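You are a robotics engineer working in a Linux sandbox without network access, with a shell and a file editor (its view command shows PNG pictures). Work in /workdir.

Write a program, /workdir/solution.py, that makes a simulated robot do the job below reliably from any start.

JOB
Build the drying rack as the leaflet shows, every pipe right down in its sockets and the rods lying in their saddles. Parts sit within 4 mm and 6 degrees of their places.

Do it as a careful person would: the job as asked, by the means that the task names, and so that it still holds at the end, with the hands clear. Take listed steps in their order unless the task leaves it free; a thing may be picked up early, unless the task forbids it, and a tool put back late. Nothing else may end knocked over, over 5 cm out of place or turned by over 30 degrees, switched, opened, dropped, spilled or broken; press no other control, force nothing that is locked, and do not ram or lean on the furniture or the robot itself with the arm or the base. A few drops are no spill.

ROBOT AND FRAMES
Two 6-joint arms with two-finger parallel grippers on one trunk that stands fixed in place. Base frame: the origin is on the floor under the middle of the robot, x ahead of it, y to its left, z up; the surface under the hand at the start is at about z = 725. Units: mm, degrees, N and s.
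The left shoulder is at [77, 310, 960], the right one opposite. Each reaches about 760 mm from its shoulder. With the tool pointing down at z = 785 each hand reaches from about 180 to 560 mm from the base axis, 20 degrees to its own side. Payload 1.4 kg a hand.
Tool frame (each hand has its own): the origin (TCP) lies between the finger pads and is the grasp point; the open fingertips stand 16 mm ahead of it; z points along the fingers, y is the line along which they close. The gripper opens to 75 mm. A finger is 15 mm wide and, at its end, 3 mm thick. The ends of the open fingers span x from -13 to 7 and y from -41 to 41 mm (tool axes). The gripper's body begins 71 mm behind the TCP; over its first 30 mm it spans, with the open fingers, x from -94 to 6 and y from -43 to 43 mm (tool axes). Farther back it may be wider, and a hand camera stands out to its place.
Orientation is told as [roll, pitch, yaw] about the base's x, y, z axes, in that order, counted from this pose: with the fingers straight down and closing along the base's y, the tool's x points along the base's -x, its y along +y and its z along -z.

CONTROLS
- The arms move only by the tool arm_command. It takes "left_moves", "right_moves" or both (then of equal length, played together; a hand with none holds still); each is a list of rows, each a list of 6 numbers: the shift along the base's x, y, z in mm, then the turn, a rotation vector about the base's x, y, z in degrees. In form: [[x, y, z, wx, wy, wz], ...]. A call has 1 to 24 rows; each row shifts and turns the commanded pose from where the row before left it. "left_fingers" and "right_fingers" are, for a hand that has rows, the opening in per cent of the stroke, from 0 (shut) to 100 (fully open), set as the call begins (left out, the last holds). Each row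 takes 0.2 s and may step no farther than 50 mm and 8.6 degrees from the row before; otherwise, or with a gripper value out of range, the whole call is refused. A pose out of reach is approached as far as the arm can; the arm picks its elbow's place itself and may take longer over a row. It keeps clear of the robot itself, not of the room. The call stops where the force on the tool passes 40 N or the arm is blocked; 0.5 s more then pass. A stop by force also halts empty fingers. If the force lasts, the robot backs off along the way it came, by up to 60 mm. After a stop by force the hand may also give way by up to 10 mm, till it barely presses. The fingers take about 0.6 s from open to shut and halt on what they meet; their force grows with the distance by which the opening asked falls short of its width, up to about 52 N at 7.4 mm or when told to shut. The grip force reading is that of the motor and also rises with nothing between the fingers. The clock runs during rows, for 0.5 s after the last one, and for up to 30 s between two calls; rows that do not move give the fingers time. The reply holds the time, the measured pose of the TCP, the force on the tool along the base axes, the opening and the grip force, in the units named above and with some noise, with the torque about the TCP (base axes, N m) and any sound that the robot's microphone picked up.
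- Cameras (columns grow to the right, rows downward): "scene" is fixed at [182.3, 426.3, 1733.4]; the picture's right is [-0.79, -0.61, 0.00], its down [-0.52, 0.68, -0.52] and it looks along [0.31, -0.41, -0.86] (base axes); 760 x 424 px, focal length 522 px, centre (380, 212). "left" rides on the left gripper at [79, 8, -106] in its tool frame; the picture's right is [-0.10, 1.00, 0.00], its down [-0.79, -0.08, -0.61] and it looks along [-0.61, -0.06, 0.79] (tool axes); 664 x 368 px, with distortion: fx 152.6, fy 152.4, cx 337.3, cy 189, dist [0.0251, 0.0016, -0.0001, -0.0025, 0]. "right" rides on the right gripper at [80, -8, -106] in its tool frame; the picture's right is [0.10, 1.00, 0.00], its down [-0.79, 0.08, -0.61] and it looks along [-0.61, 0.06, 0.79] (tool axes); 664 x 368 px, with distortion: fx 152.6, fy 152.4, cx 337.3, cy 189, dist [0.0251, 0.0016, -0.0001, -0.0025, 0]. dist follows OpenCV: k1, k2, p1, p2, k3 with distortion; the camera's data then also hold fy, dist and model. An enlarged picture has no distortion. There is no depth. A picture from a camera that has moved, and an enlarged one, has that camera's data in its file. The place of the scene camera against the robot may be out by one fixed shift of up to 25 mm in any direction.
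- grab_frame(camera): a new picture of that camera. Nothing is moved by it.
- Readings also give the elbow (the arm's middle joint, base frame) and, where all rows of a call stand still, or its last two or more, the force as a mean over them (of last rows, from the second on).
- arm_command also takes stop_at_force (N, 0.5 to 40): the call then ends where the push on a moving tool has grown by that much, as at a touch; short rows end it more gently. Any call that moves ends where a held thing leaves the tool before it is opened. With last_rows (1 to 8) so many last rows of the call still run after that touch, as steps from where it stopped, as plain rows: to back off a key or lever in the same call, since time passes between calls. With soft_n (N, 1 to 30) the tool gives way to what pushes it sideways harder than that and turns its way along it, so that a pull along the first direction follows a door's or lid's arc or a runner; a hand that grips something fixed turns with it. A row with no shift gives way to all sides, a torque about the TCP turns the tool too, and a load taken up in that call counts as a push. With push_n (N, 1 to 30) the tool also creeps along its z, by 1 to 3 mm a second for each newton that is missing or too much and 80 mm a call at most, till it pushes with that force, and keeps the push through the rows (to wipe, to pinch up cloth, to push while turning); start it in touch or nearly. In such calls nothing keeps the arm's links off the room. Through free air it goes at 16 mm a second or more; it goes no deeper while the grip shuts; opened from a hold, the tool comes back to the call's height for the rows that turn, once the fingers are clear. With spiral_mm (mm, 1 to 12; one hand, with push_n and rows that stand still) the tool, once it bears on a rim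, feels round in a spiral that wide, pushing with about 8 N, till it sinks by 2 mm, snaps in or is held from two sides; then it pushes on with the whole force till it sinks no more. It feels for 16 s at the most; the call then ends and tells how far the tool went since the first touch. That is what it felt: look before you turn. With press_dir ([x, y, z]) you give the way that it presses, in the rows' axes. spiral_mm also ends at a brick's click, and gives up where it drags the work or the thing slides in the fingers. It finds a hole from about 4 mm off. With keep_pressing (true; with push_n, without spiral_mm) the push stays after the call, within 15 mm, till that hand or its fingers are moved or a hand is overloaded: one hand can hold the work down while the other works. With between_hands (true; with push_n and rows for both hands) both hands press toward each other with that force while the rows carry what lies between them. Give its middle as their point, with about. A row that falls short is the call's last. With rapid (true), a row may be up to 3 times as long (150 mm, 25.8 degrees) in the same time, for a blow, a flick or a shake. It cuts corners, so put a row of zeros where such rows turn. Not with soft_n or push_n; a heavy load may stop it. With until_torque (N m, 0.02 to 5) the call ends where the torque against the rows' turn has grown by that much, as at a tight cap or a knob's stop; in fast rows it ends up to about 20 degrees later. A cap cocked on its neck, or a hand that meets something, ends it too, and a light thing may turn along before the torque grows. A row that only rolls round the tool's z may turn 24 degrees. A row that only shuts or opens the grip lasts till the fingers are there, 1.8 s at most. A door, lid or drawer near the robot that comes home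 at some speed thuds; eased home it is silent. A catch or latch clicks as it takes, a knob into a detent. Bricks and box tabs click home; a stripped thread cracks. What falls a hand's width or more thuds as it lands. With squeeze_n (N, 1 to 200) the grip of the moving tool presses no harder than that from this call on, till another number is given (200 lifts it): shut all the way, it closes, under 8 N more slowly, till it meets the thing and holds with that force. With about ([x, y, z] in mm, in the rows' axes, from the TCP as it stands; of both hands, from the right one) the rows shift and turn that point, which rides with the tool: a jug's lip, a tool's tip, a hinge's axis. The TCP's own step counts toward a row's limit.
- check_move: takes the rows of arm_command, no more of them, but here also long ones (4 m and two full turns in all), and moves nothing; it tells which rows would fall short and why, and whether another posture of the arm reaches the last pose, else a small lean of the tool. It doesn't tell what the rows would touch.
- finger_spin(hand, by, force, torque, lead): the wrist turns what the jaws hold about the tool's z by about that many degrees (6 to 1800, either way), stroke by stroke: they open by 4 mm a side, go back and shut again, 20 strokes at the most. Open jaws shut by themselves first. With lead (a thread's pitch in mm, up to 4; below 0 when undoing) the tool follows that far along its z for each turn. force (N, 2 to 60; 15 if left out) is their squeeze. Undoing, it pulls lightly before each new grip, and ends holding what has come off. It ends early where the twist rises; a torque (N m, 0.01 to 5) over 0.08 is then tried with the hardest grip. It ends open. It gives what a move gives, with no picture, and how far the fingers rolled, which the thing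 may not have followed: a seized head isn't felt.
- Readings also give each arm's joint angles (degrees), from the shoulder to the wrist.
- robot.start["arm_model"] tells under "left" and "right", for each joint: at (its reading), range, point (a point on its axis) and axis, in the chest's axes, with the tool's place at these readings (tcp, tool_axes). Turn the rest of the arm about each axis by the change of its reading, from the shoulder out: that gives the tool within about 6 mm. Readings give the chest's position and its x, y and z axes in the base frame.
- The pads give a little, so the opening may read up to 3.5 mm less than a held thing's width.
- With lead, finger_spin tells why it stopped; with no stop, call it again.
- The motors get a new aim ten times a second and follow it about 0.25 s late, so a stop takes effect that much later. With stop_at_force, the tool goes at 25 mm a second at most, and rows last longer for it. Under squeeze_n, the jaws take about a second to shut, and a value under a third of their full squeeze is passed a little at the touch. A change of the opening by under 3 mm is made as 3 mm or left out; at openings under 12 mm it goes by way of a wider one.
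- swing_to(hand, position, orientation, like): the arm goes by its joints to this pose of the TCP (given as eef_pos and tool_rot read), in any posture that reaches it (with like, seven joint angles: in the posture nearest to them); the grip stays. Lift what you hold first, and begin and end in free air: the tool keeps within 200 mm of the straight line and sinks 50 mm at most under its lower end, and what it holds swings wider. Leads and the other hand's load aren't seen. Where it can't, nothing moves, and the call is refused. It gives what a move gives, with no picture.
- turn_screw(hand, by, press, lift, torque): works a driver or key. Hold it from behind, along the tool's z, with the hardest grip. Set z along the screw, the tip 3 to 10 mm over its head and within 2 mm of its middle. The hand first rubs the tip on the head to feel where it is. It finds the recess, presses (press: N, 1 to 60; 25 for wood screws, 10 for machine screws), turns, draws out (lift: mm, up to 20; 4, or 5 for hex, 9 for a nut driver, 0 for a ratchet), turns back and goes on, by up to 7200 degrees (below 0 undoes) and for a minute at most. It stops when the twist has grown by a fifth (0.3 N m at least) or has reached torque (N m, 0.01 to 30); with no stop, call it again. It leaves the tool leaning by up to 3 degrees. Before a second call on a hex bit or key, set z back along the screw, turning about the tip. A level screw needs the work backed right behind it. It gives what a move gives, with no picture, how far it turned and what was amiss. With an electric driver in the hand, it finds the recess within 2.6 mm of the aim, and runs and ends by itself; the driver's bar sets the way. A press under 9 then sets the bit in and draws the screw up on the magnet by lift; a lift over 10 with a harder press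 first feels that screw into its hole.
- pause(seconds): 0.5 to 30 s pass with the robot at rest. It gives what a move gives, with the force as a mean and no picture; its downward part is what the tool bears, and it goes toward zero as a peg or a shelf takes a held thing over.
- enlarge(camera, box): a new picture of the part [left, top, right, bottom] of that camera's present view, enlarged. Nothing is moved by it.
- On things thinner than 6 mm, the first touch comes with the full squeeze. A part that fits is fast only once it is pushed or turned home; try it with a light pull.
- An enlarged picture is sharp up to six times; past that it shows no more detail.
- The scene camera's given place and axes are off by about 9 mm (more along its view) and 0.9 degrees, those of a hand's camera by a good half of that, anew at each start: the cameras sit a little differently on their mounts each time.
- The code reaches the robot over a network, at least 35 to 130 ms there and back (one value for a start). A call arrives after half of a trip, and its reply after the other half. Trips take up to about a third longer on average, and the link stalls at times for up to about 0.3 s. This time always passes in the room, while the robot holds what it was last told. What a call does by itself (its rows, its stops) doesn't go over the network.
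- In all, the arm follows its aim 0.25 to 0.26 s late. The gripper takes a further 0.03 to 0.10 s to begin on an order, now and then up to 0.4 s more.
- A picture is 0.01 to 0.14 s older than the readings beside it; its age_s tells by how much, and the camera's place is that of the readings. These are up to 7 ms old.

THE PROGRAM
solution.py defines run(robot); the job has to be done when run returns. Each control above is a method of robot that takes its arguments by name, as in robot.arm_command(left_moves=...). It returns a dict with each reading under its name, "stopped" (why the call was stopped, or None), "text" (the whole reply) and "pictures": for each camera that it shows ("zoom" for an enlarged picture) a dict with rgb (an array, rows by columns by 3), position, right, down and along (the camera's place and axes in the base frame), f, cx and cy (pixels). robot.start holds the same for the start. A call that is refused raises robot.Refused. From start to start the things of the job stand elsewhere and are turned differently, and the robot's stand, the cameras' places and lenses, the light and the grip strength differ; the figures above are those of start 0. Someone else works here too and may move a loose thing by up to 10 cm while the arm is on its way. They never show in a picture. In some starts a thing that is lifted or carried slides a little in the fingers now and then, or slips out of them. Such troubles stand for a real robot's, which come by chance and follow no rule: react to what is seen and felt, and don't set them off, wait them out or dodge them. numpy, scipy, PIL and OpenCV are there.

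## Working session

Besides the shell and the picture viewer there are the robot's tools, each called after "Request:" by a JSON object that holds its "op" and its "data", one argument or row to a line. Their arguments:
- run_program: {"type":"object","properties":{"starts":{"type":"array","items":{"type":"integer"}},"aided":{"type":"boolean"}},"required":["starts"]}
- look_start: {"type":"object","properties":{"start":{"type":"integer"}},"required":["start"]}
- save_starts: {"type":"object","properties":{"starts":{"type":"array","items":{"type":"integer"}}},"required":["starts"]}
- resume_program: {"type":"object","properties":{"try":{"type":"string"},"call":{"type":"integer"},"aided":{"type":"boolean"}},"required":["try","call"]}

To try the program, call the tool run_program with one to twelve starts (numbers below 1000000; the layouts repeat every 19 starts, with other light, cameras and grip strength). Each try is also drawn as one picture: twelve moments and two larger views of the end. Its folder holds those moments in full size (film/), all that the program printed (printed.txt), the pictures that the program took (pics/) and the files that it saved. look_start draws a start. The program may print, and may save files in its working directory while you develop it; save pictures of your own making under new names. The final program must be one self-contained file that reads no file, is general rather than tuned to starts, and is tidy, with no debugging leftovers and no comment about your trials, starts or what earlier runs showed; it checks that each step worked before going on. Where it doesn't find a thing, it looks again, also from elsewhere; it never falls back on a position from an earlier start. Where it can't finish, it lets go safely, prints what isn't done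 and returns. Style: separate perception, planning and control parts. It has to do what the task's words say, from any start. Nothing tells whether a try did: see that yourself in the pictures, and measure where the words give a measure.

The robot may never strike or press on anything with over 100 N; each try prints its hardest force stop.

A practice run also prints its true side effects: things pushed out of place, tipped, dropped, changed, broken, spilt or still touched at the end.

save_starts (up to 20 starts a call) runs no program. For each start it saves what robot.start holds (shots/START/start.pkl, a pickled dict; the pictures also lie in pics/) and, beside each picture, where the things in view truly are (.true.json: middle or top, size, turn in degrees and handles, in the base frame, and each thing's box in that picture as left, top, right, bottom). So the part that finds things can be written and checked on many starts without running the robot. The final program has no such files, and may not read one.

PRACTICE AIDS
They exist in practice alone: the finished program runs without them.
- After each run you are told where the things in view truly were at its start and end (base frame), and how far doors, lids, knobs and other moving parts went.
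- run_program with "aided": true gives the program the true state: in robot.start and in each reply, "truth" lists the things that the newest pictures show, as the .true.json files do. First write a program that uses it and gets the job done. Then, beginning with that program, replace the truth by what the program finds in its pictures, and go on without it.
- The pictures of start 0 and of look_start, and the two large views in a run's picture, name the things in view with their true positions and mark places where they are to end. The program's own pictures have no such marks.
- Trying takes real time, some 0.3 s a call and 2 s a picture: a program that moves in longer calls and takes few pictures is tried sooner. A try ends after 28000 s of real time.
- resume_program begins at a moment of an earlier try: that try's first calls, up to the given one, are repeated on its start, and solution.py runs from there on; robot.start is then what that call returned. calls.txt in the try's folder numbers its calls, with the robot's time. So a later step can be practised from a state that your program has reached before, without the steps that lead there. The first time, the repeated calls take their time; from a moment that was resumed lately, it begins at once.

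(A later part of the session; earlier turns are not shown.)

```bash
cd /workdir && cat build.sh && wc -l src/*.py tmp/dev.py && cat src/a_geom.py src/b_shapes.py src/c_parts.py
```

```text
#!/bin/bash
# build.sh [extra files]: concatenates the parts into solution.py
cd /workdir; cat src/[a-y]_*.py "$@" > solution.py; python3 -m py_compile solution.py && wc -l solution.py
   98 src/a_geom.py
  179 src/b_shapes.py
  163 src/c_parts.py
   81 src/d_kin.py
  299 src/e_vision.py
  214 src/f_world.py
  200 src/g_eyes.py
  250 src/i_plan.py
  123 src/j_control.py
  316 src/k_job.py
   61 tmp/dev.py
 1984 total
import copy
import functools
import itertools

import numpy as np
import cv2
from scipy.spatial import ConvexHull

cv2.setNumThreads(1)

# ======================================================================================
# Geometry.  Poses are 4x4 matrices, lengths mm, angles radians unless a name says deg.
# ======================================================================================

DEG = np.pi / 180
EX, EY, EZ = np.eye(3)


def unit(v):
    return v / np.maximum(np.linalg.norm(v, axis=-1, keepdims=True), 1e-12)


def rot(v):
    """Rotation matrix of a rotation vector."""
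    return cv2.Rodrigues(np.asarray(v, float))[0]


def rotvec(R):
    """Rotation vector of a rotation matrix."""
    v = 0.5 * np.array([R[2, 1] - R[1, 2], R[0, 2] - R[2, 0], R[1, 0] - R[0, 1]])
    s, c = np.linalg.norm(v), 0.5 * (np.trace(R) - 1)
    if s < 1e-4 and c < 0:
        return cv2.Rodrigues(np.ascontiguousarray(R))[0].ravel()
    return v * (np.arctan2(s, c) / s) if s > 1e-9 else v


def pose(p=(0, 0, 0), R=None):
    T = np.eye(4)
    T[:3, 3] = p
    if R is not None:
        T[:3, :3] = R
    return T


def flat_pose(x, y, z, yaw):
    return pose((x, y, z), rot(EZ * yaw))


def yaw_of(T):
    return np.arctan2(T[1, 0], T[0, 0])


def inv(T):
    return pose(-T[:3, :3].T @ T[:3, 3], T[:3, :3].T)


def apply(T, P):
    return np.asarray(P) @ T[:3, :3].T + T[:3, 3]


def shifted(T, d):
    return pose(T[:3, 3] + d, T[:3, :3])


def nudged(T, x):
    """T shifted by x[:3] and turned about its own origin by x[3:], both in the outer axes."""
    return pose(T[:3, 3] + x[:3], rot(x[3:]) @ T[:3, :3])


def difference(A, B):
    """The nudge that takes B to A."""
    return np.r_[A[:3, 3] - B[:3, 3], rotvec(A[:3, :3] @ B[:3, :3].T)]


def blend(A, B, t):
    return nudged(A, difference(B, A) * t)


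def orthonormal(M):
    U, _, V = np.linalg.svd(M)
    return U @ V


def cross(a, b):
    return np.stack([a[..., 1] * b[..., 2] - a[..., 2] * b[..., 1], a[..., 2] * b[..., 0] - a[..., 0] * b[..., 2],
                     a[..., 0] * b[..., 1] - a[..., 1] * b[..., 0]], -1)


def turn_between(a, b):
    """The smallest rotation vector that takes direction a to direction b."""
    v = cross(unit(a), unit(b))
    return unit(v) * np.arctan2(np.linalg.norm(v), unit(a) @ unit(b))


def wrap(angle, period=2 * np.pi):
    return (angle + period / 2) % period - period / 2


# ======================================================================================
# Shapes: solids that give their visible edges, hide what lies behind them, and tell distances.
# An edge sample is a row [point, tangent, direction into the solid's face, bright]; bright is 1 if that
# side is the brighter, and 2 if besides it darkens toward the edge, which then seems to lie further in.
# ======================================================================================

def line_samples(a, b, inward, bright, step):
    n = max(int(np.linalg.norm(b - a) / step), 1)
    t = (np.arange(n)[:, None] + 0.5) / n
    return np.hstack([a + t * (b - a), np.tile(np.r_[unit(b - a), inward, bright], (n, 1))])


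def ring_samples(centre, u, v, radius, bright, step, sign=1):
    n = int(np.clip(2 * np.pi * radius / step, 12, 90))
    t = np.arange(n)[:, None] * (2 * np.pi / n)
    out = np.cos(t) * u + np.sin(t) * v
    return np.hstack([centre + radius * out, np.cos(t) * v - np.sin(t) * u, -sign * out, np.full((n, 1), bright)])


class Tube:
    """A cylinder from a to b. ends names the outer rims to be seen, bores gives the bore radius at each end."""

    def __init__(self, a, b, radius, ends=(True, True), bores=(0, 0), sides=True, bright=0):
        self.a, self.b, self.radius, self.bright = np.array(a, float), np.array(b, float), radius, bright
        self.ends, self.bores, self.sides = ends, bores, sides
        self.length = np.linalg.norm(self.b - self.a)
        self.axis = (self.b - self.a) / self.length
        self.u = unit(cross(self.axis, EX if abs(self.axis[0]) < 0.9 else EY))
        self.v = cross(self.axis, self.u)
        side = radius * np.hypot(self.u, self.v)
        self.low, self.high = np.minimum(self.a, self.b) - side, np.maximum(self.a, self.b) + side

    def edges(self, eye, step):
        out = []
        height = (eye - self.a) @ self.axis
        radial = eye - self.a - height * self.axis
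        far = np.linalg.norm(radial)
        if self.sides and far > self.radius * 1.05:
            c = self.radius / far
            for s in (-1, 1):
                n = c * radial / far + s * np.sqrt(1 - c * c) * cross(self.axis, radial / far)
                out.append(line_samples(self.a + self.radius * n, self.b + self.radius * n, -n, self.bright, step))
        for centre, seen, bore, facing in zip((self.a, self.b), self.ends, self.bores,
                                              (height < -3, height > self.length + 3)):
            if seen:
                ring = ring_samples(centre, self.u, self.v, self.radius, self.bright, step)
                out.append(ring if facing else ring[((eye - ring[:, :3]) * ring[:, 6:9]).sum(1) < 0])
            if bore and facing:
                out.append(ring_samples(centre, self.u, self.v, bore, 1, step, -1))
        return out

    def hides(self, eye, P, margin):
        o, d = eye - self.a, P - eye
        oh, dh = o @ self.axis, d @ self.axis
        dh = np.where(np.abs(dh) < 1e-9, 1e-9, dh)
        t0, t1 = (-margin - oh) / dh, (self.length + margin - oh) / dh
        A = np.maximum((d * d).sum(1) - dh * dh, 1e-9)
        B = d @ o - oh * dh
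        disc = B * B - A * (o @ o - oh * oh - (self.radius + margin) ** 2)
        root = np.sqrt(np.maximum(disc, 0))
        enter = np.maximum(np.maximum(np.minimum(t0, t1), (-B - root) / A), 0)
        leave = np.minimum(np.minimum(np.maximum(t0, t1), (-B + root) / A), 1)
        return (disc > 0) & (enter < leave)

    def distance(self, P):
        h = (P - self.a) @ self.axis
        r = np.linalg.norm(P - self.a - h[:, None] * self.axis, axis=1) - self.radius
        h = np.abs(h - self.length / 2) - self.length / 2
        return np.hypot(np.maximum(r, 0), np.maximum(h, 0)) + np.minimum(np.maximum(r, h), 0)


class Box:
    """An axis-parallel box; of its edges only those of the top face are used, if seen is set."""

    def __init__(self, low, high, seen=True):
        self.low, self.high, self.seen = np.array(low, float), np.array(high, float), seen

    def edges(self, eye, step):
        if not self.seen:
            return []
        (x0, y0, _), (x1, y1, z) = self.low, self.high
        corners = np.array([[x0, y0, z], [x1, y0, z], [x1, y1, z], [x0, y1, z]])
        return [line_samples(corners[i], corners[(i + 1) % 4], inward, 0, step * (3 if x1 - x0 > 50 else 1))
                for i, inward in enumerate((EY, -EX, -EY, EX))]

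    def hides(self, eye, P, margin):
        d = P - eye
        d = np.where(np.abs(d) < 1e-9, 1e-9, d)
        t0, t1 = (self.low - margin - eye) / d, (self.high + margin - eye) / d
        return np.maximum(np.minimum(t0, t1).max(1), 0) < np.minimum(np.maximum(t0, t1).min(1), 1)

    def distance(self, P):
        d = np.maximum(self.low - P, P - self.high)
        return np.linalg.norm(np.maximum(d, 0), axis=1) + np.minimum(d.max(1), 0)


class Ball:
    def __init__(self, centre, radius):
        self.centre, self.radius = np.array(centre, float), radius
        self.low, self.high = self.centre - radius, self.centre + radius

    def edges(self, eye, step):
        far = np.linalg.norm(eye - self.centre)
        w = (eye - self.centre) / far
        u = unit(cross(w, np.array([0.3, 0.9, 0.1])))
        c = min(self.radius / far, 0.99)
        middle, radius = self.centre + w * self.radius * c, self.radius * np.sqrt(1 - c * c)
        return [ring_samples(middle, u, cross(w, u), radius, 0, step)]

    def hides(self, eye, P, margin):
        d = P - eye
        t = np.clip(d @ (self.centre - eye) / (d * d).sum(1), 0, 1)
        return np.linalg.norm(eye + t[:, None] * d - self.centre, axis=1) < self.radius + margin

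    def distance(self, P):
        return np.linalg.norm(P - self.centre, axis=1) - self.radius


class Hull:
    """The convex hull of some points; it has no edges of its own."""

    def __init__(self, points):
        self.planes = np.unique(ConvexHull(points).equations.round(6), axis=0)
        self.low, self.high = np.min(points, 0), np.max(points, 0)

    def edges(self, eye, step):
        return []

    def hides(self, eye, P, margin):
        along = (P - eye) @ self.planes[:, :3].T
        along = np.where(np.abs(along) < 1e-9, 1e-9, along)
        t = (margin - self.planes[:, 3] - self.planes[:, :3] @ eye) / along
        return np.where(along < 0, t, 0).max(1) < np.where(along > 0, t, 1).min(1).clip(max=1)

    def distance(self, P):
        return (P @ self.planes[:, :3].T + self.planes[:, 3]).max(1)


class Outline:
    """A chain of edges round something dark that lies toward the point inside; it has no body."""

    def __init__(self, points, inside):
        self.points, self.inside = np.array(points, float), np.array(inside, float)
        self.low, self.high = self.points.min(0), self.points.max(0)

    def edges(self, eye, step):
        return [line_samples(a, b, unit((a + b) / 2 - self.inside), 1, step)
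                for a, b in zip(self.points, self.points[1:])]

    def hides(self, eye, P, margin):
        return np.zeros(len(P), bool)


class Shape:
    """A set of solids in one frame, within the box from low to high."""

    def __init__(self, *solids):
        self.solids = solids
        self.low, self.high = np.min([s.low for s in solids], 0), np.max([s.high for s in solids], 0)
        self.corners = np.array(np.meshgrid(*zip(self.low, self.high))).reshape(3, -1).T
        self.box = Box(self.low, self.high)

    def hides(self, eye, P, margin=-0.4):
        hidden = self.box.hides(eye, P, margin)
        if hidden.any():
            hidden[hidden] = np.any([s.hides(eye, P[hidden], margin) for s in self.solids], axis=0)
        return hidden

    def edges(self, eye, step):
        rows = [e for s in self.solids for e in s.edges(eye, step)]
        if not rows:
            return np.zeros((0, 10))
        rows = np.vstack(rows)
        return rows[~self.hides(eye, rows[:, :3])]

    def distance(self, P):
        return np.min([s.distance(P) for s in self.solids], axis=0)


# ======================================================================================
# The kit and the gripper.  Every loose part has its origin in its middle and z along the
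# cylinder by which it is gripped; a rail's x points up, toward its saddles.
# ======================================================================================

TABLE = 725.0
BOARD = 20.0                      # thickness of the base board, on which the long pipes bottom out
SOCKET = 20.0                     # depth of every socket
CORNER_X, CORNER_Y = 120.0, 80.0  # the base's sockets, from its middle
PIPE_R, BORE_R, HUB_R, ROD_R, CAP_R = 10.65, 7.7, 14.58, 7.0, 10.4
RAIL_AXIS = 22.0                  # height of a rail's bar over its feet
SADDLE_Y, SADDLE_UP = 40.0, 20.0  # a seated rod's axis, from the middle of a rail's bar
LEVEL = pose(R=np.array([EZ, EY, -EX]).T)   # lays a part's z along x, with its own x up


# Colours, as ranges of the brightness against the picture's white and of the logarithm of red over blue.
WHITE, GREY = ((0.55, 9), (-0.45, 0.45)), ((0.05, 0.7), (-0.8, 0.4))
WOOD, TEAL = ((0.2, 9), (0.35, 9)), ((0, 9), (-9, 0))


class Rest:
    """A stable pose on a level surface, the turn about the vertical after which it repeats, and what holds it so."""

    def __init__(self, T, period, holder=None):
        self.T, self.period, self.holder = T, period, holder


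class Kind:
    """A sort of part. colours are those of its middle and of any end caps; its first rest is the one in which the kit is
    laid out; spots are the places along z to grip it at, and twins the turns after which it looks the same."""

    def __init__(self, name, shape, colours, radius, half, rests, spots, spins):
        self.name, self.shape, self.colours, self.radius, self.half = name, shape, colours, radius, half
        self.rests, self.spots, self.spins = rests, spots, spins
        self.twins = np.array([pose(R=rot(EZ * spin * DEG) @ rot(EX * flip)) for flip in (0, np.pi)
                               for spin in (range(0, 360, 10) if spins else [0])])
        tubes = [s for s in shape.solids if isinstance(s, Tube)]
        self.balls = np.array([(*p, s.radius, 10) for s in tubes for p in np.linspace(s.a, s.b, int(s.length / 14) + 2)])


def pipe_kind(name, length, colour):
    h = length / 2
    shape = Shape(Tube((0, 0, -h), (0, 0, h), PIPE_R, bores=(BORE_R, BORE_R), bright=colour is WHITE))
    rests = [Rest(pose((0, 0, h + 12)), 0), Rest(pose((0, 0, h)), 0), Rest(shifted(LEVEL, EZ * PIPE_R), np.pi)]
    return Kind(name, shape, [colour], PIPE_R, h, rests, (h - 14, h - 22, h - 32, 0), True)


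def rail_kind(name, tee):
    solids = [Tube((0, 0, -53.3), (0, 0, 53.3), PIPE_R, (False, False), bright=tee)]
    for s in (-1, 1):
        z = s * CORNER_Y
        solids.append(Tube((0, 0, z), (0, 0, s * 53.3), 13.25, (False, True), bright=tee))
        if tee:
            solids.append(Tube((-RAIL_AXIS, 0, z), (RAIL_AXIS, 0, z), HUB_R, bores=(11, 11), bright=1))
        else:
            solids += [Tube((-RAIL_AXIS, 0, z), (0, 0, z), HUB_R, (True, False), (11, 0)), Ball((0, 0, z), 15)]
        for wall in (s * SADDLE_Y - 11.1, s * SADDLE_Y + 8.7):
            solids.append(Box((11, -7.3, wall), (28, 7.3, wall + 2.4)))
    on_side = shifted(LEVEL @ pose(R=rot(EZ * np.pi / 2)), EZ * HUB_R)
    rests = [Rest(shifted(LEVEL, EZ * RAIL_AXIS), np.pi), Rest(on_side, 2 * np.pi)]
    return Kind(name, Shape(*solids), [WHITE if tee else GREY], PIPE_R, CORNER_Y + HUB_R, rests, (0, 15), False)


def rod_kind():
    solids = [Tube((0, 0, -131), (0, 0, 131), ROD_R, (False, False), bright=2)]
    for s in (-1, 1):
        solids += [Tube((0, 0, s * 131), (0, 0, s * 138.5), CAP_R),
                   Tube((0, 0, s * 138.5), (0, 0, s * 142), 7.6, (False, True), sides=False)]
    cradle = Shape(Box((-23, -22, -76), (-16, 22, 76)), *[Box((-23, -22, z - 7), (2, 22, z + 7)) for z in (-62, 62)])
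    rests = [Rest(shifted(LEVEL, EZ * 23), np.pi, cradle), Rest(shifted(LEVEL, EZ * CAP_R), np.pi)]
    return Kind("rod", Shape(*solids), [WOOD, TEAL], ROD_R, 142.0, rests, (0, 20, 35, 90), True)


def base_shape():
    solids = [Box((-149.2, -109.2, 0), (149.2, 109.2, BOARD))]
    for x in (-CORNER_X, CORNER_X):
        for y in (-CORNER_Y, CORNER_Y):
            solids += [Tube((x, y, BOARD), (x, y, 23.3), 25.05, (False, True), sides=False, bright=1),
                       Tube((x, y, 23.3), (x, y, BOARD + SOCKET), HUB_R, (False, True), (0, 10.8), bright=1)]
    return Shape(*solids)


LONG, SHORT = pipe_kind("long pipe", 115, WHITE), pipe_kind("short pipe", 85, GREY)
TEE, ELBOW, ROD = rail_kind("tee rail", 1), rail_kind("elbow rail", 0), rod_kind()
KIT = {LONG: 4, SHORT: 4, TEE: 2, ELBOW: 2, ROD: 4}
BASE = base_shape()
# The block on whose pegs the pipes come: each pipe's kind and pose, the block alone, and the block with them all.
PEGS = [(kind, pose((x, y, 12 + kind.half))) for kind, xs in ((LONG, (30, 90)), (SHORT, (-90, -30)))
        for x in xs for y in (-28, 28)]
BLOCK = Shape(Box((-114.7, -49.7, 0), (114.7, 49.7, 12)))
FULL_BLOCK = Shape(*BLOCK.solids, *[Tube(T[:3, 3] - EZ * kind.half, T[:3, 3] + EZ * kind.half, PIPE_R, bores=(0, BORE_R),
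                                         bright=kind is LONG) for kind, T in PEGS])
TRUNK = Shape(Box((-200, -400, 0), (125, 400, 930)))
# Kept out of: the low wall by the table's right end, and the leaning leaflet and the stores behind the kit.
WALL = Shape(Box((-400, -400, 0), (1200, 0, 1180)))
BACK = Shape(Hull([(x, y, TABLE + z) for x, z in ((0, 0), (170, 260), (500, 260), (500, 0)) for y in (-900, 900)]))
WORK_AREA = np.array([(150, -700), (800, 700)])

STROKE = 75.0


def finger_outline(width):
    """The fingers' silhouette as the hand's own camera sees it, in the tool frame."""
    corners = [(-40.7, 0, -30), (-24.2, 0, -3), (-7.8, 0, 17.9), (4.7, 0, 17.9), (4.7, 2.5, 17.9), (5.5, 7, -11),
               (5.5, 21.1, -45)]
    return Shape(*[Outline([(x, s * (width / 2 + y + 0.43), z) for x, y, z in corners], (0, s * (width / 2 + 3), -15))
                   for s in (-1, 1)])


def gripper_shape(width, with_camera):
    """What of the gripper hides things from a camera."""
    tip = [(-8, 0, 18), (5, 0, 18), (5, 3, 18), (-29, 0, -11), (6, 0, -11), (6, 7, -11), (-29, 7, -11)]
    root = tip[3:] + [(6, 0, -72), (6, 27, -58), (6, 27, -72), (-62, 0, -72), (-62, 27, -72)]
    solids = [Hull([(x, s * (width / 2 + y), z) for x, y, z in piece]) for s in (-1, 1) for piece in (tip, root)]
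    solids += [Box((-94, -45, -101), (6, 45, -63)), Tube((-43, 0, -100), (-43, 0, -200), 33)]
    return Shape(*solids, *[Ball((86, 0, -115), 22), Tube((0, 0, -120), (80, 0, -120), 8)] * with_camera)


def arm_shape(joints):
    """The links between the joints' points."""
    return Shape(*[Tube(a, b, 34) for a, b in zip(joints[1:4], joints[2:5])], *[Ball(p, 46) for p in joints[1:5]])


def gripper_balls(width, side):
    """Balls [x, y, z, radius, room wanted] that fill the fingers, the body and the camera, in the tool frame."""
    rows = [(16, (-6.5, -1.5, 3.5), 1.8), (8, (-13, -5, 3), 2.3), (-2, (-21, -9, 2.5), 3.0), (-14, (-27, -13, 1), 4.3),
            (-30, (-33, -17, -2), 7.5), (-50, (-42, -24, -6), 11.5)]
    balls = [(x, s * (width / 2 + r), z, r, 2.5 + r / 2) for z, xs, r in rows for x in xs for s in (-1, 1)]
    balls += [(x, y, -84, 19, 12) for x in (-76, -44, -12) for y in (-27, 0, 27)]
    balls += [(x, y, z, 8, 12) for x in (-87, -1) for y in (-38, 38) for z in (-74, -94)]
    balls += [(-43, 0, z, 36, 12) for z in (-125, -160, -195)]
    lens = 8 if side == "left" else -8
    balls += [(86, lens, -115, 19, 10), (60, lens * 0.7, -120, 9, 10), (38, lens * 0.4, -122, 9, 10), (16, 0, -125, 9, 10)]
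    return np.array(balls, float)


class Place:
    """Where a part belongs, in the base's frame: its pose, the points at which it enters what carries it,
    the places of those carriers (None is the base), and how deep it goes in."""

    def __init__(self, kind, T, mouths, carriers, depth):
        self.kind, self.T, self.mouths, self.carriers, self.depth = kind, T, np.array(mouths, float), carriers, depth
        self.part, self.home, self.play = None, T, (4.0 if kind is ROD else 2.0, 2.0)


def rack_steps():
    """The leaflet's steps, each a list of places."""
    xs, ys = (-CORNER_X, CORNER_X), (-CORNER_Y, CORNER_Y)
    steps, floor, rails = [], BOARD, {x: None for x in xs}
    for pipe, rail in ((LONG, TEE), (SHORT, ELBOW)):
        top = floor + 2 * pipe.half
        bar = top - SOCKET + RAIL_AXIS
        pipes = {(x, y): Place(pipe, pose((x, y, floor + pipe.half)), [(x, y, floor + SOCKET)], [rails[x]], SOCKET)
                 for x in xs for y in ys}
        rails = {x: Place(rail, flat_pose(x, 0, bar, np.pi / 2) @ LEVEL, [(x, y, top) for y in ys],
                          [pipes[x, y] for y in ys], SOCKET) for x in xs}
        rods = [Place(ROD, shifted(LEVEL, (0, y, bar + SADDLE_UP)), [(x, y, bar + 28) for x in xs], list(rails.values()), 15)
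                for y in (-SADDLE_Y, SADDLE_Y)]
        steps += [list(pipes.values()), list(rails.values()), rods]
        floor = bar + RAIL_AXIS - SOCKET
    return steps
```

```bash
cd /workdir && cat src/d_kin.py src/e_vision.py
```

```text
# ======================================================================================
# Kinematics of one arm, from the model that the robot gives.
# ======================================================================================

TOOL_DOWN = np.diag([-1.0, 1.0, -1.0])


def read_pose(reply, side):
    roll, pitch, yaw = np.array(reply[side + "_tool_rot"]) * DEG
    return pose(reply[side + "_eef_pos"], rot(EZ * yaw) @ rot(EY * pitch) @ rot(EX * roll) @ TOOL_DOWN)


def spun(v, axis, angle):
    """Vectors v turned about unit axes by an array of angles."""
    c, s = np.cos(angle)[..., None], np.sin(angle)[..., None]
    return v * c + cross(axis + 0 * c, v + 0 * c) * s + axis * (axis * v).sum(-1, keepdims=True) * (1 - c)


def angle_about(a, b, axis):
    """The turn about axis that takes a toward b."""
    a, b = a - axis * (a * axis).sum(-1, keepdims=True), b - axis * (b * axis).sum(-1, keepdims=True)
    a, b = np.broadcast_arrays(a, b)
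    return np.arctan2((cross(a, b) * axis).sum(-1), (a * b).sum(-1))


class Kinematics:
    """A base joint, three parallel joints, and two wrist joints whose axes cross."""

    def __init__(self, start, side):
        model = start["arm_model"][side]
        chest = pose(start["chest position"], np.array(start["chest axes"]).T)
        self.used = np.flatnonzero(np.linalg.norm(model["axis"], axis=1) > 0.5)
        self.q0, self.limits = np.array(model["at"])[self.used] * DEG, np.array(model["range"])[self.used] * DEG
        self.points = apply(chest, np.array(model["point"])[self.used])
        self.axes = unit(np.array(model["axis"])[self.used] @ chest[:3, :3].T)
        self.home = chest @ pose(model["tcp"], orthonormal(np.array(model["tool_axes"]).T))
        self.wrist = self.points[5] + self.axes[5] * ((self.points[4] - self.points[5]) @ self.axes[5])

    def chain(self, q):
        """The tool's pose, and each joint's axis and point."""
        T, axes, points = np.eye(4), np.zeros((6, 3)), np.zeros((6, 3))
        for i in range(6):
            axes[i], points[i] = T[:3, :3] @ self.axes[i], apply(T, self.points[i])
            R = rot(self.axes[i] * (q[i] - self.q0[i]))
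            T = T @ pose(self.points[i] - R @ self.points[i], R)
        return T @ self.home, axes, points

    def tool(self, q):
        return self.chain(q)[0]

    def jacobian(self, q):
        T, axes, points = self.chain(q)
        return np.vstack([cross(axes, T[:3, 3] - points).T, axes.T])

    def solve_many(self, T):
        """Elbow-up joint angles for an array of tool poses, and by how many mm the arm could still stretch."""
        a, p, n = self.axes, self.points, self.axes[1]
        D = T @ inv(self.home)
        R, wrist = D[..., :3, :3], D[..., :3, :3] @ self.wrist + D[..., :3, 3]
        d1 = angle_about(self.wrist - p[0], wrist - p[0], a[0])
        wrist, last, fifth = spun(wrist - p[0], a[0], -d1) + p[0], spun(R @ a[5], a[0], -d1), spun(R @ a[4], a[0], -d1)
        axis5 = unit(cross(n + 0 * last, last)) * np.sign(cross(n, a[5]) @ a[4])
        pitch = angle_about(a[4], axis5, n)
        d5, d6 = angle_about(a[5], spun(last, n, -pitch), a[4]), angle_about(axis5, fifth, last)
        reach = wrist - spun(self.wrist - p[3], n, pitch) - p[1]
        upper, fore = p[2] - p[1], p[3] - p[2]
        lu, lf, far = np.linalg.norm(upper), np.linalg.norm(fore), np.linalg.norm(reach, axis=-1)
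        bend0 = angle_about(upper, fore, n)
        d3 = np.sign(bend0) * np.arccos(np.clip((far ** 2 - lu ** 2 - lf ** 2) / (2 * lu * lf), -1, 1)) - bend0
        d2 = angle_about(upper + spun(fore, n, d3), reach, n)
        q = self.q0 + np.stack([d1, d2, d3 * (a[2] @ n), (pitch - d2 - d3) * (a[3] @ n), d5, d6], -1)
        middle = self.limits.mean(1)
        return middle + wrap(q - middle), lu + lf - far

    def solve(self, T):
        q, stretch = self.solve_many(T)
        if stretch > 2:
            q = q + np.linalg.lstsq(self.jacobian(q), difference(T, self.tool(q)), rcond=1e-6)[0]
        return q


# ======================================================================================
# Perception 1: fitting the edges of known shapes to a picture.
# ======================================================================================

class Picture:
    """An undistorted picture with its gradients, and per edge direction the distance to the nearest edge."""

    def __init__(self, data):
        self.rgb, self.f = data["rgb"], data["f"]
        self.centre = np.array([data["cx"], data["cy"]]) - 0.5
        self.read = camera_pose(data)
        self.size = np.array(self.rgb.shape[1::-1])
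        self.level = level = (self.rgb.astype(np.float32) + 6) / np.float32(np.percentile(self.rgb[::4, ::4], 98) + 6)
        self.light = cv2.GaussianBlur(level * level, (0, 0), 1.0)
        self.gx, self.gy = gradients(self.light)
        self.tone = cv2.GaussianBlur(15 * np.sqrt(level), (0, 0), 1.0)

    def project(self, V):
        """Pixels of points given in the camera's frame."""
        return self.f * V[..., :2] / np.maximum(V[..., 2:], 5) + self.centre

    def edge_points(self):
        """The pixels on edges, and for each the angle of the direction in which the picture brightens."""
        gx, gy = gradients(self.tone)
        xx, yy, xy = (gx * gx).sum(2), (gy * gy).sum(2), (gx * gy).sum(2)
        angle, size = 0.5 * np.arctan2(2 * xy, xx - yy), np.sqrt(xx + yy)
        angle += np.pi * (gx.sum(2) * np.cos(angle) + gy.sum(2) * np.sin(angle) < 0)
        dx, dy = [(400 * size * f(angle)).astype(np.int16) for f in (np.cos, np.sin)]
        floor = 400 * max(0.13, 3.2 * float(np.median(size[::3, ::3])))
        rows, cols = np.nonzero(cv2.Canny(dx, dy, floor, 1.6 * floor, L2gradient=True))
        return np.c_[cols, rows], angle[rows, cols]

    def maps(self):
        return edge_maps(*self.edge_points, self.size)

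    def edge_distance(self, uv, normal_angle, bright):
        """Distance in pixels from each point to an edge of its direction; NaN outside the picture."""
        px = np.rint(uv).astype(int)
        u, v = np.clip(px[..., 0], 0, self.size[0] - 1), np.clip(px[..., 1], 0, self.size[1] - 1)
        distance = self.maps[map_index(normal_angle, bright), v, u] * np.float32(0.25)
        return np.where((u == px[..., 0]) & (v == px[..., 1]), distance, np.nan)

    def nearest_edge(self, uv, normal, bright, reach):
        """Offset along the normal to the best edge within reach, and that edge's quality from 0 to 1."""
        k = np.arange(-reach - 3, reach + 3.1, 0.5)
        X = (uv[:, None] + k[None, :, None] * normal[:, None]).astype(np.float32)
        gx, gy, light = [cv2.remap(g, X[..., 0], X[..., 1], cv2.INTER_CUBIC, borderMode=cv2.BORDER_REPLICATE)
                         for g in (self.gx, self.gy, self.light)]
        nx, ny = normal[:, 0, None, None], normal[:, 1, None, None]
        across, sideways = gx * nx + gy * ny, np.linalg.norm(gx * ny - gy * nx, axis=2)
        size = np.linalg.norm(across, axis=2)
        here, before, after = size[:, 6:-6], size[:, 5:-7], size[:, 7:-5]
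        shading = np.maximum((across[:, 6:-6] * (across[:, :-12] + across[:, 12:])).sum(2) / (2 * here + 1e-9), 0)
        contrast = np.maximum(here - shading, 0) * 3.75 / np.maximum(light[:, 6:-6].mean(2), 1e-3) ** 0.75
        peak = (here >= before) & (here > after) & (sideways[:, 6:-6] < 0.45 * here) & (contrast > 0.09)
        quality = (peak & ((across[:, 6:-6].sum(2) > 0) | ~bright[:, None])) * contrast / (contrast + 0.2)
        k = k[6:-6]
        best = np.arange(len(uv)), (quality * np.exp(-0.5 * (k / (0.7 * reach)) ** 2)).argmax(1)
        bend = np.minimum(before[best] - 2 * here[best] + after[best], -1e-9)
        return k[best[1]] + np.clip(0.25 * (before[best] - after[best]) / bend, -0.5, 0.5), quality[best]


def edge_maps(pixels, angles, size):
    """Quarter pixels to the nearest edge. Maps 0..15: edges that brighten toward that direction; 16..23: either way."""
    maps = []
    for k in range(16):
        near = pixels[np.abs(wrap(angles - k * np.pi / 8)) < 20 * DEG]
        blank = np.ones(size[::-1], np.uint8)
        blank[near[:, 1], near[:, 0]] = 0
        maps.append(np.minimum(cv2.distanceTransform(blank, cv2.DIST_L2, 3) * 4, 255).astype(np.uint8))
    return np.array(maps + [np.minimum(maps[k], maps[k + 8]) for k in range(8)])


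def map_index(normal_angle, bright):
    k = np.rint(normal_angle * 8 / np.pi).astype(int) % 16
    return np.where(bright, k, 16 + k % 8)


def gradients(image):
    return cv2.Sobel(image, -1, 1, 0, scale=0.125), cv2.Sobel(image, -1, 0, 1, scale=0.125)


def camera_pose(data):
    return pose(data["position"], orthonormal(np.array([data["right"], data["down"], data["along"]]).T))


def spread(shift, turn_deg):
    """The square root of a covariance of nudges, from standard deviations (scalars or one per axis)."""
    s = np.r_[np.ones(3) * shift, np.ones(3) * turn_deg * DEG]
    return np.diag(s)[:, s > 0]


def about(root, lever):
    """The same spread where its turns go about a point at lever from the frame's origin."""
    return np.vstack([root[:3] - cross(root[3:].T, np.tile(lever, (root.shape[1], 1))).T, root[3:]])


def root_of(cov):
    values, vectors = np.linalg.eigh(cov)
    keep = values > 1e-11
    return vectors[:, keep] * np.sqrt(values[keep])


class Fit:
    """Finds the pose T of a shape in a picture's camera frame.

    guess and root are the prior: a pose and the square root of the covariance of its nudges. blockers lists
    (shape, pose in the camera's frame, margin). score tells what share of the count of visible edge samples was
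    matched; weakest is that share among the edges along the shape's length or among the others, whichever is less.
    """

    def __init__(self, picture, shape, guess, root, blockers=()):
        self.picture, self.shape, self.guess, self.root, self.blockers = picture, shape, guess, root, blockers
        self.T, self.z, self.score, self.weakest, self.count = guess, np.zeros(root.shape[1]), 0.0, 0.0, 0
        self.info, self.pull, self.share = np.zeros((6, 6)), np.zeros(6), 0.0

    def visible(self, rows, border):
        """Those rows whose points lie in the picture, widened by border, and behind no blocker."""
        uv = self.picture.project(rows[:, :3])
        rows = rows[(uv > -border).all(1) & (uv < self.picture.size - 1 + border).all(1) & (rows[:, 2] > 25)]
        for shape, W, margin in self.blockers:
            if len(rows):
                back = inv(W)
                rows = rows[~shape.hides(back[:3, 3], apply(back, rows[:, :3]), margin)]
        return rows

    def good(self, least=0.4):
        return self.count >= 25 and self.score >= least and self.weakest >= least / 2

    def coloured_like(self, kind):
        facing = unit(inv(self.T)[:3, 3] * (1, 1, 0))
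        for colour, along, radius in zip(kind.colours, (np.linspace(0.05, 0.7, 10), np.linspace(0.945, 0.965, 3)),
                                         (kind.radius, CAP_R)):
            skin = apply(self.T, np.r_[-along, along][:, None] * EZ * kind.half + facing * radius)
            u, v = np.rint(self.picture.project(self.visible(skin, -1))).astype(int).T
            rgb = self.picture.level[v, u]
            right = [(low < x) & (x < high) for x, (low, high) in zip((rgb.mean(1), np.log(rgb[:, 0] / rgb[:, 2])), colour)]
            if np.all(right, axis=0).sum() <= 0.6 * len(rgb):
                return False
        return True

    def samples(self, T, border=-3, spacing=5.0):
        """Visible edge samples: points from the shape's origin in camera axes, tangents, normals, brightness;
        and what share of all its samples they are."""
        pic, eye = self.picture, inv(T)[:3, 3]
        e = self.shape.edges(eye, np.clip(spacing * np.linalg.norm(eye) / pic.f, 1.5, 6))
        E = np.hstack([apply(T, e[:, :3]), e[:, 3:6] @ T[:3, :3].T, e[:, 6:9] @ T[:3, :3].T, e[:, 9:]])
        E = self.visible(E, border)
        uv = pic.project(E[:, :3])
        tangent = unit(pic.project(E[:, :3] + 0.1 * E[:, 3:6]) - uv)
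        normal = np.c_[-tangent[:, 1], tangent[:, 0]]
        normal *= np.where(((pic.project(E[:, :3] + 0.1 * E[:, 6:9]) - uv) * normal).sum(1) < 0, -1, 1)[:, None]
        return E[:, :3] - T[:3, 3], E[:, 3:6], normal, E[:, 9], len(E) / max(len(e), 1)

    def refine(self, z, reaches):
        """Gauss-Newton on the distances to nearby edges, from the prior's coordinates z."""
        pic = self.picture
        for reach in reaches:
            T = nudged(self.guess, self.root @ z)
            P, tangent, normal, bright, share = self.samples(T)
            if len(P) < 10:
                return dict(T=T, z=z, score=0.0, count=0, share=0.0)
            V = P + T[:3, 3]
            soft = np.where(bright > 1, 1.7, 1.0)
            gap, quality = pic.nearest_edge(pic.project(V) + normal * (soft[:, None] - 1), normal, bright > 0, reach)
            slope = np.c_[normal, -(normal * V[:, :2]).sum(1) / V[:, 2]] * (pic.f / V[:, 2:])
            full = np.hstack([slope, cross(P, slope)])
            J, step = full @ self.root, np.zeros(len(z))
            for width in reach * np.array([1.0, 0.7, 0.5, 0.45, 0.45]):
                weight = quality / (1 + ((gap - J @ step) / width / soft) ** 2) ** 2 / ((0.3 * reach + 0.6) * soft) ** 2
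                step = np.linalg.solve(J.T @ (J * weight[:, None]) + np.eye(len(z)), J.T @ (weight * gap) - z)
            z = z + step
        hit = np.minimum(quality / 0.5, 1) * np.exp(-0.5 * ((gap - J @ step) / (0.8 * soft)) ** 2)
        along = np.abs(tangent @ T[:3, np.argmax(self.shape.high - self.shape.low)]) > 0.9
        weakest = min([hit.mean()] + [hit[group].mean() for group in (along, ~along) if group.sum() >= 12])
        return dict(T=nudged(self.guess, self.root @ z), z=z, score=float(hit.mean()), weakest=weakest, count=len(hit),
                    share=share, info=full.T @ (full * weight[:, None]), pull=full.T @ (weight * (gap - J @ step)))

    def candidates(self, count):
        """Distinct well-matching values of z, by an annealed random search over the prior."""
        pic, rng = self.picture, np.random.default_rng(0)
        P, _, normal, bright, _ = self.samples(self.guess, border=25)
        if len(P) < 10:
            return []
        pick = rng.permutation(len(P))[:140]
        P, bright, angle = P[pick], bright[pick] > 0, np.arctan2(normal[pick, 1], normal[pick, 0])

        def pixels(Z):
            X = Z @ self.root.T
            turned = cross(X[:, None, 3:], P[None])
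            return pic.project(P + turned + 0.5 * cross(X[:, None, 3:], turned) + self.guess[:3, 3] + X[:, None, :3])

        def cost(Z, width):
            d = pic.edge_distance(pixels(Z), angle, bright)
            miss = np.where(np.isnan(d), 0.7, np.minimum(d / width, 1)).mean(1)
            return miss + 0.003 * (Z * Z).sum(1)

        n = len(self.z)
        moves = (pixels(np.eye(n) * 0.1) - pixels(np.zeros((1, n)))).reshape(n, -1) * 10 / np.sqrt(len(P))
        axes, sizes, _ = np.linalg.svd(moves, full_matrices=False)
        width = float(np.clip(sizes[0] / 3, 4, 30))
        Z = rng.normal(size=(int(np.clip(sizes[0] * 70, 300, 2500)), n)) * 1.3 * np.where(sizes > width, 1, 0.6) @ axes.T
        while True:
            Z = Z[np.argsort(cost(Z, width))]
            best = []
            while len(Z) and len(best) < 12:
                best.append(Z[0])
                Z = Z[np.linalg.norm((Z - Z[0]) @ axes * sizes, axis=1) > max(0.7 * width, 3)]
            Z = np.array(best)
            if width <= 2.5:
                return list(Z[:count])
            width = max(width * 0.7, 2.5)
            for scale in (0.5, 0.25):
                noise = rng.normal(size=(len(Z), 25, n)) * np.minimum(scale * width / np.maximum(sizes, 1e-6), 0.6)
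                noise[:, 0] = 0
                tried = Z[:, None] + noise @ axes.T
                Z = tried[np.arange(len(Z)), cost(tried.reshape(-1, n), width).reshape(len(Z), -1).argmin(1)]

    def solve(self, enough=0.62):
        """Tries the guess first, and searches the whole prior if that does not fit well enough."""
        best = self.refine(self.z, (6, 4, 2.5, 2))
        if best["score"] < enough:
            found = [best] + [self.refine(z, (4, 2.5)) for z in self.candidates(4)]
            most = max(f["count"] for f in found) + 1
            best = max(found, key=lambda f: f["score"] * (f["count"] / most) ** 0.3 - 0.002 * f["z"] @ f["z"])
            best = self.refine(best["z"], (3, 2, 2))
        self.__dict__.update(best)
        return self


@functools.cache
def template(shape, direction):
    """A sample of the edges that a shape shows toward a direction."""
    rows = shape.edges(unit(np.array(direction) + 0.01) * 600, 3.0)
    return rows[np.linspace(0, len(rows) - 1, int(np.clip(len(rows) / 4, 60, 140))).astype(int)]


class Sweep:
    """A picture's edges cast onto a level plane, over which a shape can be slid and turned cheaply."""

    PITCH, LOW, SIZE = 2.0, np.array([-120.0, -960.0]), np.array([640, 1000])

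    def __init__(self, picture, camera, height, tolerance):
        self.picture, self.camera, self.height = picture, camera, height
        uv, angle = picture.edge_points
        normal = np.c_[np.cos(angle), np.sin(angle), 0 * angle] @ camera[:3, :3].T
        rays = np.c_[uv - picture.centre, np.full(len(uv), picture.f)] @ camera[:3, :3].T
        down = unit(rays)[:, 2] < -0.3
        at, angle = self.cast(camera[:3, 3] + rays[down], cross(normal[down], camera[:3, 2]), normal[down])
        inside = (at >= 0).all(1) & (at < self.SIZE).all(1)
        self.miss = np.minimum(edge_maps(at[inside], angle[inside], self.SIZE) * np.float32(25 * self.PITCH / tolerance), 100)
        self.miss = self.miss.astype(np.uint8)
        self.miss[:, ~self.shown(np.stack(np.meshgrid(*map(np.arange, self.SIZE)), -1))] = 70

    def point(self, cell):
        xy = self.LOW + cell * self.PITCH
        return np.concatenate([xy, np.full(xy.shape[:-1] + (1,), self.height)], -1)

    def shown(self, cells):
        V = apply(inv(self.camera), self.point(cells))
        return (np.abs(self.picture.project(V) - self.picture.size / 2) < self.picture.size / 2 - 2).all(-1) & (V[..., 2] > 5)

    def cast(self, P, tangent, inward):
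        """The cells behind edge points, as seen from the camera, and the angles of the edges' normals there."""
        eye = self.camera[:3, 3]
        at, along, across = [eye[:2] + (X - eye)[:, :2] * (self.height - eye[2]) / (X - eye)[:, 2:]
                             for X in (P, P + 0.1 * tangent, P + 0.1 * inward)]
        along, across = unit(along - at), across - at
        across -= along * (along * across).sum(1, keepdims=True)
        return np.rint((at - self.LOW) / self.PITCH).astype(int), np.arctan2(across[:, 1], across[:, 0])

    def poses(self, shape, rest, period, area, count):
        """The best-matching distinct poses of a shape that is turned like rest and then by up to period about the
        vertical, with its origin in the area (low and high corner)."""
        extent = np.abs(apply(pose(R=rest[:3, :3]), shape.corners)).max(0)
        turns = [rot(EZ * yaw) @ rest[:3, :3] for yaw in np.arange(0, period + 1e-6, 8 / extent[:2].max())]
        half = int(np.clip(4 * (self.camera[2, 3] - self.height) / extent[2], 24, 70) / self.PITCH / 2) * 2
        slides = np.stack(np.meshgrid(*[np.arange(-half, half, 2)] * 2), -1).reshape(-1, 2)
        low, high = [(np.array(corner) - self.LOW) // self.PITCH for corner in area]
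        found = []
        for cell in itertools.product(*[np.arange(a + half, b + half, 2 * half, dtype=int) for a, b in zip(low, high)]):
            if self.shown(cell + slides[::7]).any():
                centre, scores = self.point(np.array(cell)), []
                for R in turns:
                    E = template(shape, tuple(np.rint(unit((self.camera[:3, 3] - centre) @ R) * 5)))
                    at, angle = self.cast(centre + E[:, :3] @ R.T, E[:, 3:6] @ R.T, E[:, 6:9] @ R.T)
                    index = (map_index(angle, E[:, 9] > 0) * self.SIZE[1] + at[:, 1]) * self.SIZE[0] + at[:, 0]
                    scores.append(self.miss.take(index[:, None] + slides @ (1, self.SIZE[0]), mode="clip").sum(0) / len(E))
                found.append(np.c_[np.min(scores, 0), self.point(cell + slides), np.argmin(scores, 0)])
        found, poses = np.vstack(found + [np.zeros((0, 5))]), []
        found = found[np.argsort(found[:, 0])]
        while len(found) and len(poses) < count and found[0, 0] < 62:
            poses.append(pose(found[0, 1:4], turns[int(found[0, 4])]))
            found = found[shape.box.distance(apply(inv(poses[-1]), found[:, 1:4]) * 1.5) > 6]
        return poses
```

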